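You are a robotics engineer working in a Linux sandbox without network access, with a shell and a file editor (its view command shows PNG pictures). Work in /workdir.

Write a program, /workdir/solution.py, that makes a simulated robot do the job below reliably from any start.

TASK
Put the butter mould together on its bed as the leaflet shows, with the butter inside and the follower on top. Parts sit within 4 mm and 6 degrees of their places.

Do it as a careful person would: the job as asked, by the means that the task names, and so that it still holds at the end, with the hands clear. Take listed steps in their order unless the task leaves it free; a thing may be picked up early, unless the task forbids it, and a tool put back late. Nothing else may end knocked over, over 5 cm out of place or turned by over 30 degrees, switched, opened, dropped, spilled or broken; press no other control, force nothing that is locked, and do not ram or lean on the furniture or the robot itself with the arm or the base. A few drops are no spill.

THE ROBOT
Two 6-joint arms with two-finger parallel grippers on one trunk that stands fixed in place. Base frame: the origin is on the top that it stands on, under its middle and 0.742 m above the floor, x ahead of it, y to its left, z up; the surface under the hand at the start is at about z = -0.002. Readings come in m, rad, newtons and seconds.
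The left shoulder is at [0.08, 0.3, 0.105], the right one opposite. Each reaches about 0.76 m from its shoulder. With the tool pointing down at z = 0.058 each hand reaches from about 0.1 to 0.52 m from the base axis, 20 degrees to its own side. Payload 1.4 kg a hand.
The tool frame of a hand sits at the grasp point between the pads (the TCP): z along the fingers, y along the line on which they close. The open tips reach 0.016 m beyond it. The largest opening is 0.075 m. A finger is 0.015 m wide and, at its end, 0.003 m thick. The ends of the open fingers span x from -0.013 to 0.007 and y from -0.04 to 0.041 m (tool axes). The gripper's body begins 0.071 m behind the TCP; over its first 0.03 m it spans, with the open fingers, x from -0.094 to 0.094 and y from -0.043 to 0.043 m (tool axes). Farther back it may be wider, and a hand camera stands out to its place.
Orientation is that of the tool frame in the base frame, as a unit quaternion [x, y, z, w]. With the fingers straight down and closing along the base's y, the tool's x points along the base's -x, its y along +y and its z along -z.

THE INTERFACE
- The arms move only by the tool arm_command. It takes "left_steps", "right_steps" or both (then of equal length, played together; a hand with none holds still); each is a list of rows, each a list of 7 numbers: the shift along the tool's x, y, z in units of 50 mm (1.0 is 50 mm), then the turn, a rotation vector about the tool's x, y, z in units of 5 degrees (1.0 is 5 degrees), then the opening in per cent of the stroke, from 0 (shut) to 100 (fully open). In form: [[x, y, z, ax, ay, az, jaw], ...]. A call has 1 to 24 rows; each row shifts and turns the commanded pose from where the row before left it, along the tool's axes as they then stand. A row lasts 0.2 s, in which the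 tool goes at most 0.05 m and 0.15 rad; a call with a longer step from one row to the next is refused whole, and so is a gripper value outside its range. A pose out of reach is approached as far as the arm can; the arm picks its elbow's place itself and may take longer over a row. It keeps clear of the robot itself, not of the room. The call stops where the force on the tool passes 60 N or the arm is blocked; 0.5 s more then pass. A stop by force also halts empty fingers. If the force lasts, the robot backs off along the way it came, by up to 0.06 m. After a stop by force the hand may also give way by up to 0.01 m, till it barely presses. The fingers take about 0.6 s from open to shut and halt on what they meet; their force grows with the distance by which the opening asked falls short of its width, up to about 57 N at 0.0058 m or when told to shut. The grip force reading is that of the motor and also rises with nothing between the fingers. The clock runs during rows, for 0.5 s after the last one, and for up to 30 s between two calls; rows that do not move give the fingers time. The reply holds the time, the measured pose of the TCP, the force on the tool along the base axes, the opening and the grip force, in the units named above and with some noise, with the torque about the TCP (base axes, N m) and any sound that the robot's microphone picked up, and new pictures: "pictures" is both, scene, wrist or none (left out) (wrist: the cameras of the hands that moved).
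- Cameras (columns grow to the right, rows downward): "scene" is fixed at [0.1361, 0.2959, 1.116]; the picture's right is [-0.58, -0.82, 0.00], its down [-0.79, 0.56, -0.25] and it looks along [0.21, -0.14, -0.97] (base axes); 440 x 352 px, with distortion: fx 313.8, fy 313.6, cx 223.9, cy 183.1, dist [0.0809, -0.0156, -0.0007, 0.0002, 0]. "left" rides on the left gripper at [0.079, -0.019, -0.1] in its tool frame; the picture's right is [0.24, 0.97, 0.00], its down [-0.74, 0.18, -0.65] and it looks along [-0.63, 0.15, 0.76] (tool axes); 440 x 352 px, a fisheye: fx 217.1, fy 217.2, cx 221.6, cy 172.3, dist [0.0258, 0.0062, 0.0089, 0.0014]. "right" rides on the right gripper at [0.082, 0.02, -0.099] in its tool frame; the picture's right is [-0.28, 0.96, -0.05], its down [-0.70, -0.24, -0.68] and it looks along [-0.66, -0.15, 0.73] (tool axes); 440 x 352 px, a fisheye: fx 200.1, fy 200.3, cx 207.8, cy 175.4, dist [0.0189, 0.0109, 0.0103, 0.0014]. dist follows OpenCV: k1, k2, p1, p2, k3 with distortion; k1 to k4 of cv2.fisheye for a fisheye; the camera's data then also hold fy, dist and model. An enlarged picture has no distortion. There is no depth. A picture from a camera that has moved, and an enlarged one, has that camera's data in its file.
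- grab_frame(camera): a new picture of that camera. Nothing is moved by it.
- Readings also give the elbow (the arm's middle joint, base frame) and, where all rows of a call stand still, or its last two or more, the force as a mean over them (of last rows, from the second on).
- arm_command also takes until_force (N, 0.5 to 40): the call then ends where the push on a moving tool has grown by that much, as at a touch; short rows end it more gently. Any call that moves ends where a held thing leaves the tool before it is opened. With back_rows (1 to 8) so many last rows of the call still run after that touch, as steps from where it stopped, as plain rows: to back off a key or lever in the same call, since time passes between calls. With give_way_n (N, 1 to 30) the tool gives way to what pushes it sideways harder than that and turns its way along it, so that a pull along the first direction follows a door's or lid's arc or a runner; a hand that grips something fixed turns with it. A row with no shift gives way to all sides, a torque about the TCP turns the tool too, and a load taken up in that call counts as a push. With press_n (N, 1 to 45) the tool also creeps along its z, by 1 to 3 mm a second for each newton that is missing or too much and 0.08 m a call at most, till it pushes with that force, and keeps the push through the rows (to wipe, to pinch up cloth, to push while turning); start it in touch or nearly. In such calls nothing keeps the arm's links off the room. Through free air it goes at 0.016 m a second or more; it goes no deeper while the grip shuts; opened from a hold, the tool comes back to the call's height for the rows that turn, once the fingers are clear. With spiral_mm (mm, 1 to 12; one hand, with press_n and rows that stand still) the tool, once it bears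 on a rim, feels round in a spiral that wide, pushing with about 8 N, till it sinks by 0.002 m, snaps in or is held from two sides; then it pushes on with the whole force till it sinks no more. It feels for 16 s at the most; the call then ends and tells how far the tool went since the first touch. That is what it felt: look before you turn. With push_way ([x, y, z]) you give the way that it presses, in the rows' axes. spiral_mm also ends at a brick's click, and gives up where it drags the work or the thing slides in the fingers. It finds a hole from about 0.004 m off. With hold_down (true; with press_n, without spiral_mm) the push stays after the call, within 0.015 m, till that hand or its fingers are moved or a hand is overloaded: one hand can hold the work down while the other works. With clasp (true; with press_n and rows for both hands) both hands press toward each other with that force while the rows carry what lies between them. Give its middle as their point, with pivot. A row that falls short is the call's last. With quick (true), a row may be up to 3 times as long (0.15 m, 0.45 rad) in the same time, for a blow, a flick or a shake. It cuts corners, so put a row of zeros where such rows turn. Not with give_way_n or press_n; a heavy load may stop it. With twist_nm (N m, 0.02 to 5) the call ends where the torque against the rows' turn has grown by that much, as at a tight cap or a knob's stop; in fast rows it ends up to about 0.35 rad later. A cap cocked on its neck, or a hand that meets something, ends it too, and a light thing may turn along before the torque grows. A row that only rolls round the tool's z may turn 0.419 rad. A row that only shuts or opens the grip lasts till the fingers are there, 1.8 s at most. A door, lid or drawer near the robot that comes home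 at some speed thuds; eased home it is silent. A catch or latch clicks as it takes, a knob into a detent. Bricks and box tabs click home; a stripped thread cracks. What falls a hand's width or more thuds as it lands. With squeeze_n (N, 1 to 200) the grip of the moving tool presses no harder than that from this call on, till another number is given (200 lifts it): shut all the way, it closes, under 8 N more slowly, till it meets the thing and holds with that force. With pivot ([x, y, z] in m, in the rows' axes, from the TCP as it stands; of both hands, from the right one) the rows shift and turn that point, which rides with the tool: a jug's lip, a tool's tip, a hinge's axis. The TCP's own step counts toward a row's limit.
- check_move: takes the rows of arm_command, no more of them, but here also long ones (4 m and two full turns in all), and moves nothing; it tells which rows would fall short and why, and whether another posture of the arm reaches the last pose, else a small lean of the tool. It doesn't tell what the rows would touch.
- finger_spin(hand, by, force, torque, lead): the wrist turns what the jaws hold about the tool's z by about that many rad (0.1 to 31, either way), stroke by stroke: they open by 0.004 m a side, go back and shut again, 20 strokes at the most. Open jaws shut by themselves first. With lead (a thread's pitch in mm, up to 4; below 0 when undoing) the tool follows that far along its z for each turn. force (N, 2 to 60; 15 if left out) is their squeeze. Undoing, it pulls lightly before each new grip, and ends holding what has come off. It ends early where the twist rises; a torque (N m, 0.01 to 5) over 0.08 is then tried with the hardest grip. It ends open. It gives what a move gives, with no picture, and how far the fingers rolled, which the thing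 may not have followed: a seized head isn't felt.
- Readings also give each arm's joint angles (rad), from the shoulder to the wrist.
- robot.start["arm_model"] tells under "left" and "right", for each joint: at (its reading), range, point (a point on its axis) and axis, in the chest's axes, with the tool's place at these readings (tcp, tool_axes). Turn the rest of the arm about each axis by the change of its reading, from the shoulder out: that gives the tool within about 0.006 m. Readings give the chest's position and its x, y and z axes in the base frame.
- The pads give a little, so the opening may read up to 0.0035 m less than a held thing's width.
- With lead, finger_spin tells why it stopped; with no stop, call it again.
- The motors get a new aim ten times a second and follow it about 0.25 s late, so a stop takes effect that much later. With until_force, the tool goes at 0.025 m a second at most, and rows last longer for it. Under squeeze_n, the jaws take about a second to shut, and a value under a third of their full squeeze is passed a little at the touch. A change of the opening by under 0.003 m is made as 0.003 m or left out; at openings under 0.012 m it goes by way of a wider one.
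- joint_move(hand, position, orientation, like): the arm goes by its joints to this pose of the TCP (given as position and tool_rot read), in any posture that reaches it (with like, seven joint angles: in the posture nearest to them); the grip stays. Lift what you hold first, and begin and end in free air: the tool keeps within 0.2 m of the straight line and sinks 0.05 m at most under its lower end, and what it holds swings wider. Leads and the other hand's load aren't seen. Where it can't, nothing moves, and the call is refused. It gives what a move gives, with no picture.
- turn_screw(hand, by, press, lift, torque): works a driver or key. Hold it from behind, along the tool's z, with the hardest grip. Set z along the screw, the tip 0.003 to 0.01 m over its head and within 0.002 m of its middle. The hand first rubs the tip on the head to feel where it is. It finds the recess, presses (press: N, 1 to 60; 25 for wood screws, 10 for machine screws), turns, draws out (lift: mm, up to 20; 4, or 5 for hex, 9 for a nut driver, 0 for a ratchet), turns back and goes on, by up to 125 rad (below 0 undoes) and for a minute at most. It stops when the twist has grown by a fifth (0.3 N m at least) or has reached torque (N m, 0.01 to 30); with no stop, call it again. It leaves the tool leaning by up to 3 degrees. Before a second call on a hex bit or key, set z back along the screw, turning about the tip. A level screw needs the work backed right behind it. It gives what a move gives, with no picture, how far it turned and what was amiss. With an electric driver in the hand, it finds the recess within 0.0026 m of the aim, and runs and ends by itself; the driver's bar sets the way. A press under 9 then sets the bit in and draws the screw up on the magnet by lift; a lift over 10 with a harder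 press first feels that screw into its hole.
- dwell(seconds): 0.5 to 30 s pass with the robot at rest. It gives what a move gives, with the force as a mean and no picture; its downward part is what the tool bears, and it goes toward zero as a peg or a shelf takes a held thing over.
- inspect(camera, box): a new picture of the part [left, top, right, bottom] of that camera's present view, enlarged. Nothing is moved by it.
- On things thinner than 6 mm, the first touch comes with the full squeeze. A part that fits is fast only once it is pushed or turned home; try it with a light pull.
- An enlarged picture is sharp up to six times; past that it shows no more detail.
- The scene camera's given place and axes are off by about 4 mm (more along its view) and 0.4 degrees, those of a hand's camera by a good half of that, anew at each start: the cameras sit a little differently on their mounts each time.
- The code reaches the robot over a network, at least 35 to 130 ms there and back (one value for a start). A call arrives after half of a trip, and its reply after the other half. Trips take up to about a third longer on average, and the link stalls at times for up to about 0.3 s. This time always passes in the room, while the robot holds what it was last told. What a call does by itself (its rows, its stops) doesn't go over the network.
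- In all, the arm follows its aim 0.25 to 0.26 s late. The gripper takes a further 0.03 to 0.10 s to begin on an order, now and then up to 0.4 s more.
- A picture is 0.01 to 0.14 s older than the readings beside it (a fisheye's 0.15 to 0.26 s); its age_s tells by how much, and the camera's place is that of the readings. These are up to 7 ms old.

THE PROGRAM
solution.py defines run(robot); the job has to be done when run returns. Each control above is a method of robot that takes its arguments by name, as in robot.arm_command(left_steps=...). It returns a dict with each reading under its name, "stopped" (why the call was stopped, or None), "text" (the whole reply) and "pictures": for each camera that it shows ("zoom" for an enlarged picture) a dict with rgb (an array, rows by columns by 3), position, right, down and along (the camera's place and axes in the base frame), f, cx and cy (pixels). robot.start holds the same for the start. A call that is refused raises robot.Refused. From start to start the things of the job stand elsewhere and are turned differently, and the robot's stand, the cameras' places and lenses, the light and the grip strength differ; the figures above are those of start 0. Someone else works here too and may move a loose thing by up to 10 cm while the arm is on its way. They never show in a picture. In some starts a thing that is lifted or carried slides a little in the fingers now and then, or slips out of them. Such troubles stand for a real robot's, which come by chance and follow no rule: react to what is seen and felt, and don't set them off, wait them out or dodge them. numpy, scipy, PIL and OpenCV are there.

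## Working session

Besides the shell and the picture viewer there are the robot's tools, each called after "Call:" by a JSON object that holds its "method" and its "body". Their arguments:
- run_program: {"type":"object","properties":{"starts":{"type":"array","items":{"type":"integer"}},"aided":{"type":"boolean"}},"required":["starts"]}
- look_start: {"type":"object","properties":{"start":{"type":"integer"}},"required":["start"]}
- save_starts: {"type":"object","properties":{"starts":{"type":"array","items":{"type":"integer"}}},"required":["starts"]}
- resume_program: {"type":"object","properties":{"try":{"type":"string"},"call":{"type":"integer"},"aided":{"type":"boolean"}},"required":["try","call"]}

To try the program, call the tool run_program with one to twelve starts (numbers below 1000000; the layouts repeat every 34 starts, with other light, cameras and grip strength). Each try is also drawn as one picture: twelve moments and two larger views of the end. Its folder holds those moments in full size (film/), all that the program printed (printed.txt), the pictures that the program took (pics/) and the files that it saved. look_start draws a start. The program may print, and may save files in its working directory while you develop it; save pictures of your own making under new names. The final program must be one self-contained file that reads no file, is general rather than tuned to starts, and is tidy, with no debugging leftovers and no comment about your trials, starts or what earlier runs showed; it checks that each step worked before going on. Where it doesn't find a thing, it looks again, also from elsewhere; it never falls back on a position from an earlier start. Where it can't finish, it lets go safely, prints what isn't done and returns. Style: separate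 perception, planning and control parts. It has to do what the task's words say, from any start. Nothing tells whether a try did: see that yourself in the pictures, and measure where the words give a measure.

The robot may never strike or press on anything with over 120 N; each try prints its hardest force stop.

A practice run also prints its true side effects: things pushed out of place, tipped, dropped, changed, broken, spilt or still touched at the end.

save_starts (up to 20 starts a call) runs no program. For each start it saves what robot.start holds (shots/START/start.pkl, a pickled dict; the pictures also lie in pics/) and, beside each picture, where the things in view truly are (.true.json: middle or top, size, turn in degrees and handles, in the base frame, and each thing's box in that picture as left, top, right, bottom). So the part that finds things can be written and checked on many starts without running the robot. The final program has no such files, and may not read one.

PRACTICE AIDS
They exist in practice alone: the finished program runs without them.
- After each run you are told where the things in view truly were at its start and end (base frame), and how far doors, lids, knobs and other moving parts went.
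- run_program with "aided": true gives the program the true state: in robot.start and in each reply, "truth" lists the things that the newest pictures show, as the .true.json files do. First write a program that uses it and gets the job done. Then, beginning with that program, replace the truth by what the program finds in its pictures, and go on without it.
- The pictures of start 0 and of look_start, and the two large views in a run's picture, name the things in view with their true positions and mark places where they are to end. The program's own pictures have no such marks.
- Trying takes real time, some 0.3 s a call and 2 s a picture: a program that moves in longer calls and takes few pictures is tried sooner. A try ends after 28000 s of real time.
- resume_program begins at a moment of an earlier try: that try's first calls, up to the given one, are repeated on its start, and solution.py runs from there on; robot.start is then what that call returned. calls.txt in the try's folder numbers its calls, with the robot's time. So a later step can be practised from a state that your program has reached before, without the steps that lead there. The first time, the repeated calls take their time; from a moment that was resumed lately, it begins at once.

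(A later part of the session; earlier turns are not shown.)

```bash
cd /workdir && wc -l src/*.py && cat mk.sh && cat build.py && ls runs | tail -20 && df -h . | tail -1
```

```text
   196 src/a_head.py
   236 src/b_shapes.py
   221 src/c_kit.py
   265 src/d_vision.py
   367 src/e_search.py
   541 src/f_scene.py
   176 src/g_room.py
   512 src/h_route.py
   178 src/i_control.py
   407 src/j_job.py
  3099 total
#!/bin/bash
# usage: mk.sh '{"resume":"runs/../ck_0123.pkl","until":"end"}'
cd /workdir; echo "${1:-{\}}" > cfg.json; cat src/*.py dev/harness.py dev/main.py > solution.py; python -c "import ast;ast.parse(open('solution.py').read())"
import glob,re,ast
text=''.join(open(f).read() for f in sorted(glob.glob('/workdir/src/*.py')))
out=[l for l in text.split('\n') if not re.match(r'\s*(if .*: )?debug(_save)?\(',l)]
text='\n'.join(out).rstrip()+'\n\n\ndef run(robot):\n    Job(robot).run()\n'
ast.parse(text);assert 'debug' not in text and 'REC' not in text
open('/workdir/solution.py','w').write(text);print(len(out),'lines')
037_start365
038_start365
039_start343
039_start351
039_start365
040_start351
041_start351
042_start343
042_start351
042_start365
043_start343
043_start356
043_start365
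043_start371
044_start343
044_start365
044_start371
045_start343
045_start365
045_start371
/dev/vda        252G   28G   55G  34% /
```

```bash
cd /workdir && cat src/j_job.py
```

```text
# ======================================================================================
# The job
# ======================================================================================

class Hands:
    """What the two arms do together: look at things, and take, place and push them."""

    OVERVIEW = dict(right=[(0.2, -0.1, 1.33, 1.42, 0, 0), (0.45, -0.2, 1.25, 1.4, -0.55, 1.5)],
                    left=[(0.5, -0.1, 1.33, 1.42, 0, 0), (1.2, -0.25, 1.6, 1.4, 0.6, -1.85)])
    MORE_VIEWS = [("left", (-0.35, -0.1, 1.4, 1.4, 0.7, -1.15)), ("left", (0.5, -0.1, 1.4, 1.4, 0.6, -1.5)),
                  ("right", (0.9, -0.1, 1.35, 1.4, -0.6, 1.3)), ("left", (0.0, -0.2, 1.3, 1.2, 0.0, 0.0))]

    def __init__(self, robot):
        self.limbs = {hand: Limb(hand, robot.start) for hand in HANDS}
        self.arms = {limb: Arm(robot, limb, self.limbs) for limb in self.limbs.values()}
        self.cameras = Cameras(robot, self.limbs)
        self.scene = Scene(self.cameras)
        self.mould = Mould(self.scene)

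    def other(self, limb):
        return next(other for other in self.arms if other is not limb)

    def room(self, limb):
        other = self.other(limb)
        return Room(self.scene, limb, limb.held, Room(self.scene, other).bulk([other.posture], other.stance.opening, other.cargo))

    def travel(self, limb, posture):
        debug("travel", limb.hand, posture)
        self.arms[limb].travel(self.room(limb).path(posture, limb.stance.opening, limb.cargo), 0.8 if limb.held else 1.0)

    # ---- looking ----

    def survey(self):
        """The first look round, from high postures that are safe before anything is known."""
        scene, cameras = self.scene, self.cameras
        for hand, postures in self.OVERVIEW.items():
            self.arms[self.limbs[hand]].visit(postures)
            cameras.measure_mount(hand)
        points = area(scene.WORK_MIDDLE, scene.WORK_RADIUS, scene.level)
        pictures = [cameras.mosaic(name, points) for name in cameras.lenses]
        for hand, posture in self.MORE_VIEWS:
            self.arms[self.limbs[hand]].visit([posture])
            pictures.append(cameras.mosaic(hand, points))
            debug_save("survey", (scene, pictures), None)
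            scene.survey(pictures)
            debug("survey", scene.missing(), scene.kit.scale)
            if scene.holder and scene.of_kind("leaflet"):
                break
            pictures = pictures[-2:] + [cameras.mosaic("scene", points)]

    def explore(self):
        """Looks for what is missing, closely, where the table has not been seen well."""
        points, weights = self.scene.blind_spots()
        free = [limb for limb in self.arms if not limb.held]
        for limb in sorted(free, key=lambda limb: norm(points - limb.kin.foot) @ weights):
            posture, quality = self.room(limb).lookout(points, weights, 0.27, other_eye=self.cameras.fixed.local[:3, 3], inertia=0)
            weights = weights * (1 - 0.8 * quality)
            with contextlib.suppress(*MISHAPS):
                self.post(limb, posture)
        around = np.concatenate([points + step for step in 0.04 * np.vstack([np.eye(3), -np.eye(3)[:2]])])
        pictures = [self.cameras.mosaic(name, around) for name in ["scene"] + [limb.hand for limb in free]]
        debug_save("survey", (self.scene, pictures), self.scene.kit)
        self.scene.survey(pictures)
        debug("explored", self.scene.missing())

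    def post(self, limb, posture):
        """Takes an empty hand to a posture from which it is to look."""
        if norm(posture - limb.posture) > 0.01:
            self.travel(limb, posture)
        self.arms[limb].open(WIDEST)

    def watch(self, leg, postures, points):
        """Sends the idle arm out of the way, to where its camera sees the points."""
        idle, stance = self.other(leg.limb), self.other(leg.limb).stance
        taken = Room(self.scene, leg.limb).bulk(postures + [leg.limb.posture], WIDEST)
        self.post(idle, self.room(idle).lookout(points, np.ones(len(points)), 0.33, taken, self.cameras.fixed.local[:3, 3])[0])
        if idle.stance is not stance:
            self.scene.register(self.cameras.whole(idle.hand))

    def locate(self, part, limb, site=None, shifts=4, turns=3):
        doubt = level_doubt(part, (shifts, shifts, shifts / 2), turns)
        if part is limb.held:
            into = carry(inverse(part.local) @ inverse(PAD))
            askew = np.arccos(np.abs(part.local[1, :3]).max()) / DEG * (part.kind not in ("pin", "follower"))
            doubt = into @ spread((shifts, 0.7, shifts), (1 + askew / 2, 2 * turns, 1.5 + askew / 4)) @ into.T
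        if not self.scene.locate(part, limb, doubt, site):
            raise Trouble("the %s is not where it was" % part.kind)

    def examine(self, parts):
        """Looks at some parts from the best places that the hands can take; gives those that were not seen."""
        points = np.concatenate([apply(part.world, part.shape.corners[::5]) for part in parts])
        points = points[points[:, 2] >= np.median(points[:, 2])] + 0.004 * UP
        limbs = sorted(self.arms, key=lambda limb: norm(points.mean(0) - limb.kin.foot))
        for limb in limbs:
            with contextlib.suppress(*MISHAPS):
                self.post(limb, self.room(limb).lookout(points, np.ones(len(points)), 0.24, None, self.cameras.fixed.local[:3, 3], 0)[0])
        return [part for part in parts if not any(self.scene.locate(part, limb, level_doubt(part, shifts, 0.7 * shifts))
                                                  for limb, shifts in zip(limbs, (2.5, 5)))]

    # ---- handling ----

    def fetch(self, leg):
        """Picks a part up; False if it lies so far from where it was thought to that a new plan is needed."""
        part, limb = leg.part, leg.limb
        self.watch(leg, leg.postures(leg.spot.track) + leg.postures(self.mould.way_out(part)), apply(leg.spot.track[1], dots(part.shape)))
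        if not self.grasp(leg):
            return False
        lift = self.mould.way_out(part)
        limb.take(part)
        self.arms[limb].glide(lift[0] @ inverse(lift[1]) @ limb.tool, 5 * MM)
        self.locate(part, limb)
        return True

    def grasp(self, leg):
        """Closes in on a part, looking on the way, and shuts the fingers on it; False if it has moved too far."""
        part, limb, arm = leg.part, leg.limb, self.arms[leg.limb]
        planned, room = part.world @ leg.grip, Room(self.scene, limb, part)
        openings = np.minimum(leg.width + 2 * np.array([0.011, 0.007, FINGER_GAP]), WIDEST)
        self.travel(limb, limb.kin.solve(planned @ shift(z=-APPROACH)))
        arm.open(max(limb.stance.opening, openings[0]))
        for back, shifts, turns, within in ((0.028, 4, 3, 2 * MM), (0, 2, 2, 1.2 * MM)):
            self.locate(part, limb, shifts=shifts, turns=turns)
            tool = part.world @ leg.grip
            if size_of(twist_between(planned, tool), 0.05) > 0.012 or room.margin(limb.kin.solve(tool @ shift(z=-back))) < 0:
                return False
            arm.open(max(openings, key=lambda opening: min(room.clearance(limb.kin.solve(tool)[None], opening)[0][0], 0.004)))
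            if not back and limb.stance.opening < leg.width + 2 * FINGER_GAP:
                arm.glide(tool @ shift(z=-0.02), 0.7 * MM)
            arm.glide(tool @ shift(z=-back), within)
        if norm(arm.miss()[:3]) > 2 * MM:
            arm.relax()
        if part.kind in ("side", "end") and 0.8 < abs(leg.grip[1, 1]) < 0.995 and lean(part.world) < 15 * DEG:
            self.square_up(leg)
        if part.kind == "butter" and np.abs(leg.grip[:3, 1]).max() > 0.995:
            arm.pinch(leg.width)
        else:
            arm.shut(4 if part.kind == "butter" else 200)
        if not -11 * MM < limb.stance.opening - leg.width < 3 * MM or limb.stance.opening < 3 * MM:
            raise Trouble("the fingers missed the %s" % part.kind)
        return True

    def square_up(self, leg):
        """Leans a board over on its foot till it is square to fingers that have come at it askew."""
        arm, part, closing = self.arms[leg.limb], leg.part, leg.grip[:3, 1]
        leaning, tips = part.local @ turn(x=np.arctan(closing[2] / closing[1])), apply(leg.grip, (0, 0, 0.01))
        arm.open(leg.width + 2 * MM)
        arm.glide(shift(*(apply(leaning, tips) - apply(part.local, tips))) @ part.local @ leg.grip @ shift(z=0.006), 2 * MM)
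        part.local = leaning

    def deliver(self, leg):
        """Leads the held part along its track and lets it go there, unless it has shifted so that a new plan is needed."""
        part, limb, arm, track = leg.part, leg.limb, self.arms[leg.limb], leg.spot.track
        self.watch(leg, leg.postures(track), apply(track[1], dots(part.shape)))
        if self.mould.entered(part)[0] is None:
            self.travel(limb, limb.kin.solve(track[0] @ inverse(part.local)))
        for _ in range(1 if part.kind == "bar" else 2):
            self.locate(part, limb, track[-1])
            if size_of(twist_between(leg.grip, inverse(part.local)), 0.06) > 6 * MM:
                return None
            if leg.relay:
                return self.take_over(leg.relay)
            arm.glide(track[0] @ inverse(part.local), 2 * MM)
            arm.glide(track[1] @ inverse(part.local), 1.2 * MM)
            self.locate(part, limb, track[-1], 1.5, 1)
            arm.glide(track[1] @ inverse(part.local), 1.0 * MM)
            through = all(arm.ease(where @ inverse(part.local)) for where in track[2:])
            arm.relax()
            self.scene.locate(part, limb, level_doubt(part, 1.5, 1.5))
            away, angle = self.mould.offset(part, track[-1])
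            debug("placed", part.kind, through, away / MM, angle / DEG)
            if norm(away) < (6 if len(track) == 3 else 4 if through else 2.5) * MM and angle < 6 * DEG:
                return self.release(limb)
            if part.kind != "bar":
                arm.glide(shift(*(track[0] - track[-1])[:3, 3]) @ track[-1] @ inverse(part.local))
        raise Trouble("the %s does not go in" % part.kind)

    def draw_out(self, part):
        """Pulls a held bar out of the mortise that it is in."""
        limb, out = next(limb for limb in self.arms if limb.held is part), self.mould.entered(part)[1]
        if part.kind == "bar" and out is not None:
            if not self.arms[limb].ease(part.world @ shift(out) @ self.scene.kit.at(-128) @ inverse(part.local)):
                raise Trouble("the bar does not come out")

    def take_over(self, leg):
        """Takes a part out of the other hand."""
        giver = self.other(leg.limb)
        if self.grasp(leg):
            giver.let_go()
            leg.limb.take(leg.part)
            self.withdraw(giver)
            self.locate(leg.part, leg.limb)

    def withdraw(self, limb):
        self.arms[limb].open(limb.stance.opening + 2 * FINGER_GAP + 2 * MM)
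        self.arms[limb].glide(limb.tool @ shift(z=-APPROACH))

    def release(self, limb):
        part = limb.held
        limb.let_go()
        self.withdraw(limb)
        seat = self.mould.entered(part)[0]
        if seat is not None and part.kind != "bar":
            self.mould.align(part, seat)
        self.locate(part, limb, shifts=3, turns=2)
        debug("released", part.kind, [(self.mould.offset(part, seat)[0] / MM, self.mould.offset(part, seat)[1] / DEG) for seat in [seat] if seat is not None])

    def push(self, leg):
        """Pushes a part along a track with shut fingers."""
        part, limb, arm, track = leg.part, leg.limb, self.arms[leg.limb], leg.spot.track
        run_up = inverse(track[0]) @ part.local
        self.watch(leg, leg.postures(track) + leg.postures(track[:2]), apply(track[-1], dots(part.shape)))
        arm.shut(200)
        self.travel(limb, limb.kin.solve(track[0] @ leg.grip @ shift(z=-APPROACH)))
        self.locate(part, limb)
        if norm(twist_between(track[0] @ run_up, part.local)[:3]) > 6 * MM:
            return
        arm.glide(track[0] @ leg.grip, 1.5 * MM)
        all(arm.ease(where @ leg.grip) for where in track[2:])
        arm.relax()
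        part.local = limb.tool @ inverse(leg.grip) @ blend(np.eye(4), run_up, -0.3)
        arm.glide(limb.tool @ inverse(leg.grip) @ inverse(run_up) @ leg.grip)
        arm.glide(limb.tool @ shift(z=-APPROACH))
        self.locate(part, limb)
        debug("pushed", md(twist_between(track[-1], part.local)))

    def back_off(self, limb):
        """Frees a hand from where a step broke off."""
        arm, part = self.arms[limb], limb.held
        arm.relax()
        arm.await_fingers()
        if part and not limb.still_holds():
            limb.let_go()
            self.scene.lose(part)
        if limb.held:
            lift = self.mould.way_out(part)
            if gaps_between(self.room(limb).bodies, apply(limb.tool, limb.cargo)).min() < 0.01 or part.centre[2] < 0.05:
                arm.glide(lift[0] @ inverse(lift[1]) @ limb.tool)
            self.locate(part, limb, shifts=8, turns=10)
        elif self.room(limb).clearance(limb.posture[None], limb.stance.opening)[0][0] < 0.01:
            arm.open(limb.stance.opening + 2 * FINGER_GAP * (arm.jaw == 0))
            arm.glide(limb.tool @ shift(z=-APPROACH))


class Job:
    """Looks, plans and moves, one carry at a time, till every part has been seen in its seat."""

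    MOST_STEPS, MOST_SETBACKS, MOST_LOOKS = 100, 10, 8

    def __init__(self, robot):
        self.hands = Hands(robot)
        self.scene, self.mould, self.planner = self.hands.scene, self.hands.mould, Planner(self.hands.scene)
        self.part, self.goals = None, []        # what is being handled, and where it is to go
        self.offers = 0                         # how often it has been taken there with the present grip
        self.block_place = None                 # where the pin holder belongs, if it had to be moved
        self.looks, self.pushes, self.checked = 4, {}, False

    def run(self):
        try:
            self.hands.survey()
            for _ in range(self.MOST_STEPS) if self.scene.bed else ():
                if not self.attempt():
                    break
        except MISHAPS as trouble:
            print("Stopped: %s." % trouble)
        finally:
            self.finish()

    def attempt(self):
        """Does one step, or recovers from it; False when there is no more to do."""
        try:
            return self.step()
        except MISHAPS as trouble:
            debug("TROUBLE", trouble if isinstance(trouble, Trouble) else traceback.format_exc())
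            self.planner.whim += 1
            self.recover()
            if self.planner.whim > self.MOST_SETBACKS:
                raise trouble
            return True

    def recover(self):
        for limb in self.hands.arms:
            limb.setbacks.append(limb.posture)
            with contextlib.suppress(*MISHAPS):
                self.hands.back_off(limb)
        if self.part in self.scene.bodies and not self.part.parent:
            self.check_on(self.part)
        self.looks = 3 * bool(self.scene.lost)

    def check_on(self, body):
        if self.hands.examine([body]):
            self.scene.lose(body)
            self.looks = 3

    def step(self):
        if self.part and self.part.parent:
            return self.bring()
        self.part = None
        self.mould.straighten()
        strays = [body for body in self.scene.bodies if body.misses > 1 and body.kind in Kit.MASSES]
        kind = next((kind for kind in self.mould.undone() if not self.past_mending(kind)), None)
        if strays and kind:
            self.check_on(strays[0])
        elif self.scene.missing() and (self.looks > 0 or kind and not self.waiting(kind)):
            if self.looks <= -self.MOST_LOOKS:
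                return False
            self.looks -= 1
            self.hands.explore()
        elif kind:
            self.checked = False
            self.advance(kind)
        elif self.block_place is not None and self.scene.of_kind("block"):
            goals = [from_above(shift(x, y) @ self.block_place, 100 * np.hypot(x, y))
                     for x, y in itertools.product((-0.015, 0, 0.015), repeat=2)]
            if self.carry(self.planner.carry(self.scene.of_kind("block")[0], goals, True), goals):
                self.block_place = None
        elif not self.checked:
            self.checked = True
            self.hands.examine([part for part in self.scene.bodies if part.kind != "butter" and self.mould.entered(part)[0] is not None])
        else:
            return False
        return True

    def waiting(self, kind):
        return [part for part in self.scene.of_kind(kind) if not self.mould.sits(part)]

    def past_mending(self, kind):
        """Tells whether parts are built in by later ones and have already been pushed in vain."""
        order = list(self.scene.kit.seats())
        later = [part for other in order[order.index(kind) + 1:] for part in self.scene.of_kind(other)]
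        return any(map(self.mould.sits, later)) and all(self.pushes.get(part, 0) >= 2 for part in self.waiting(kind))

    def advance(self, kind):
        """Does one step toward filling the seats of one kind."""
        mould, planner = self.mould, self.planner
        parts = [part for part in self.waiting(kind) if mould.litters(part) and planner.whim < 3] or self.waiting(kind)
        for part in parts:
            seat, out = mould.entered(part)
            if seat is None or mould.stands_free(part) or kind == "bar" and out > 37 * self.scene.kit.mm:
                continue
            if self.pushes.get(part, 0) < 2:
                self.part, self.pushes[part] = part, self.pushes.get(part, 0) + 1
                leg = planner.push_home(part)
                if leg:
                    debug("PUSH", kind, out / MM, leg.limb.hand, leg.cost)
                    return self.hands.push(leg)
        leg = planner.cheapest([planner.carry(part, mould.ways_in(part)) for part in parts])
        cost = leg.cost if leg else np.inf
        for part in parts if cost > planner.DEAR else ():
            shove = planner.shove(part, cost)
            if shove:
                debug("SHOVE", kind, cost, shove.cost, shove.limb.hand, part.world, shove.spot.track[-1])
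                self.part = part
                return self.hands.push(shove)
            clearing = planner.clearing(part, mould.ways_in(part), cost)
            if clearing:
                debug("CLEAR", kind, cost, clearing[0].part.kind)
                if clearing[0].part.kind == "block" and self.block_place is None:
                    self.block_place = clearing[0].part.local
                return self.carry(*clearing)
        self.part = parts[0]
        return self.carry(leg, leg and mould.ways_in(leg.part))

    def carry(self, leg, goals):
        if not leg:
            raise Trouble("the hands cannot get at what comes next")
        debug("LEG", leg.part.kind, leg.limb.hand, leg.cost, leg.grip, leg.part.world, leg.spot.track[-1])
        self.part, self.goals, self.offers = leg.part, goals, 0
        return self.hands.fetch(leg) and self.bring()

    def bring(self):
        """Takes the held part toward its goals; where that keeps failing, it is set down for a new grip."""
        self.offers += 1
        threaded = self.part.kind == "bar" and self.mould.entered(self.part)[0] is not None
        goals = self.mould.ways_in(self.part) if threaded else self.goals
        leg = self.offers < 4 + 2 * threaded and self.planner.carry(self.part, goals, threaded) or self.set_down()
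        debug("BRING", bool(leg.relay), leg.cost, leg.grip, leg.spot.track[-1])
        self.pushes.pop(self.part, None)
        self.hands.deliver(leg)
        if self.mould.entered(self.part)[0] is not None:
            self.planner.whim = 0
        return True

    def set_down(self):
        self.hands.draw_out(self.part)
        for rest in (self.scene.kit.rests(self.part.kind)[0], None):
            leg = self.planner.carry(self.part, self.planner.free_spots(self.part, rest=rest), True)
            if leg:
                return leg
        raise Trouble("there is no place to set the %s down" % self.part.kind)

    def finish(self):
        """Leaves the hands empty and clear, and tells what is not done."""
        for limb in self.hands.arms if self.scene.bed else ():
            with contextlib.suppress(*MISHAPS):
                if limb.held:
                    self.hands.deliver(self.set_down())
            with contextlib.suppress(*MISHAPS):
                if limb.held and self.mould.entered(limb.held)[0] is not None:
                    self.hands.release(limb)
                self.hands.back_off(limb)
        for limb in [limb for limb in self.hands.arms if not limb.held] * 2 if self.scene.bed else ():
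            with contextlib.suppress(*MISHAPS):
                self.hands.post(limb, np.array(self.hands.OVERVIEW[limb.hand][0]))
        undone = self.mould.undone() if self.scene.bed else list(self.scene.kit.seats())
        print("Not in place: %s." % ", ".join(undone) if undone else "The mould is put together.")
```

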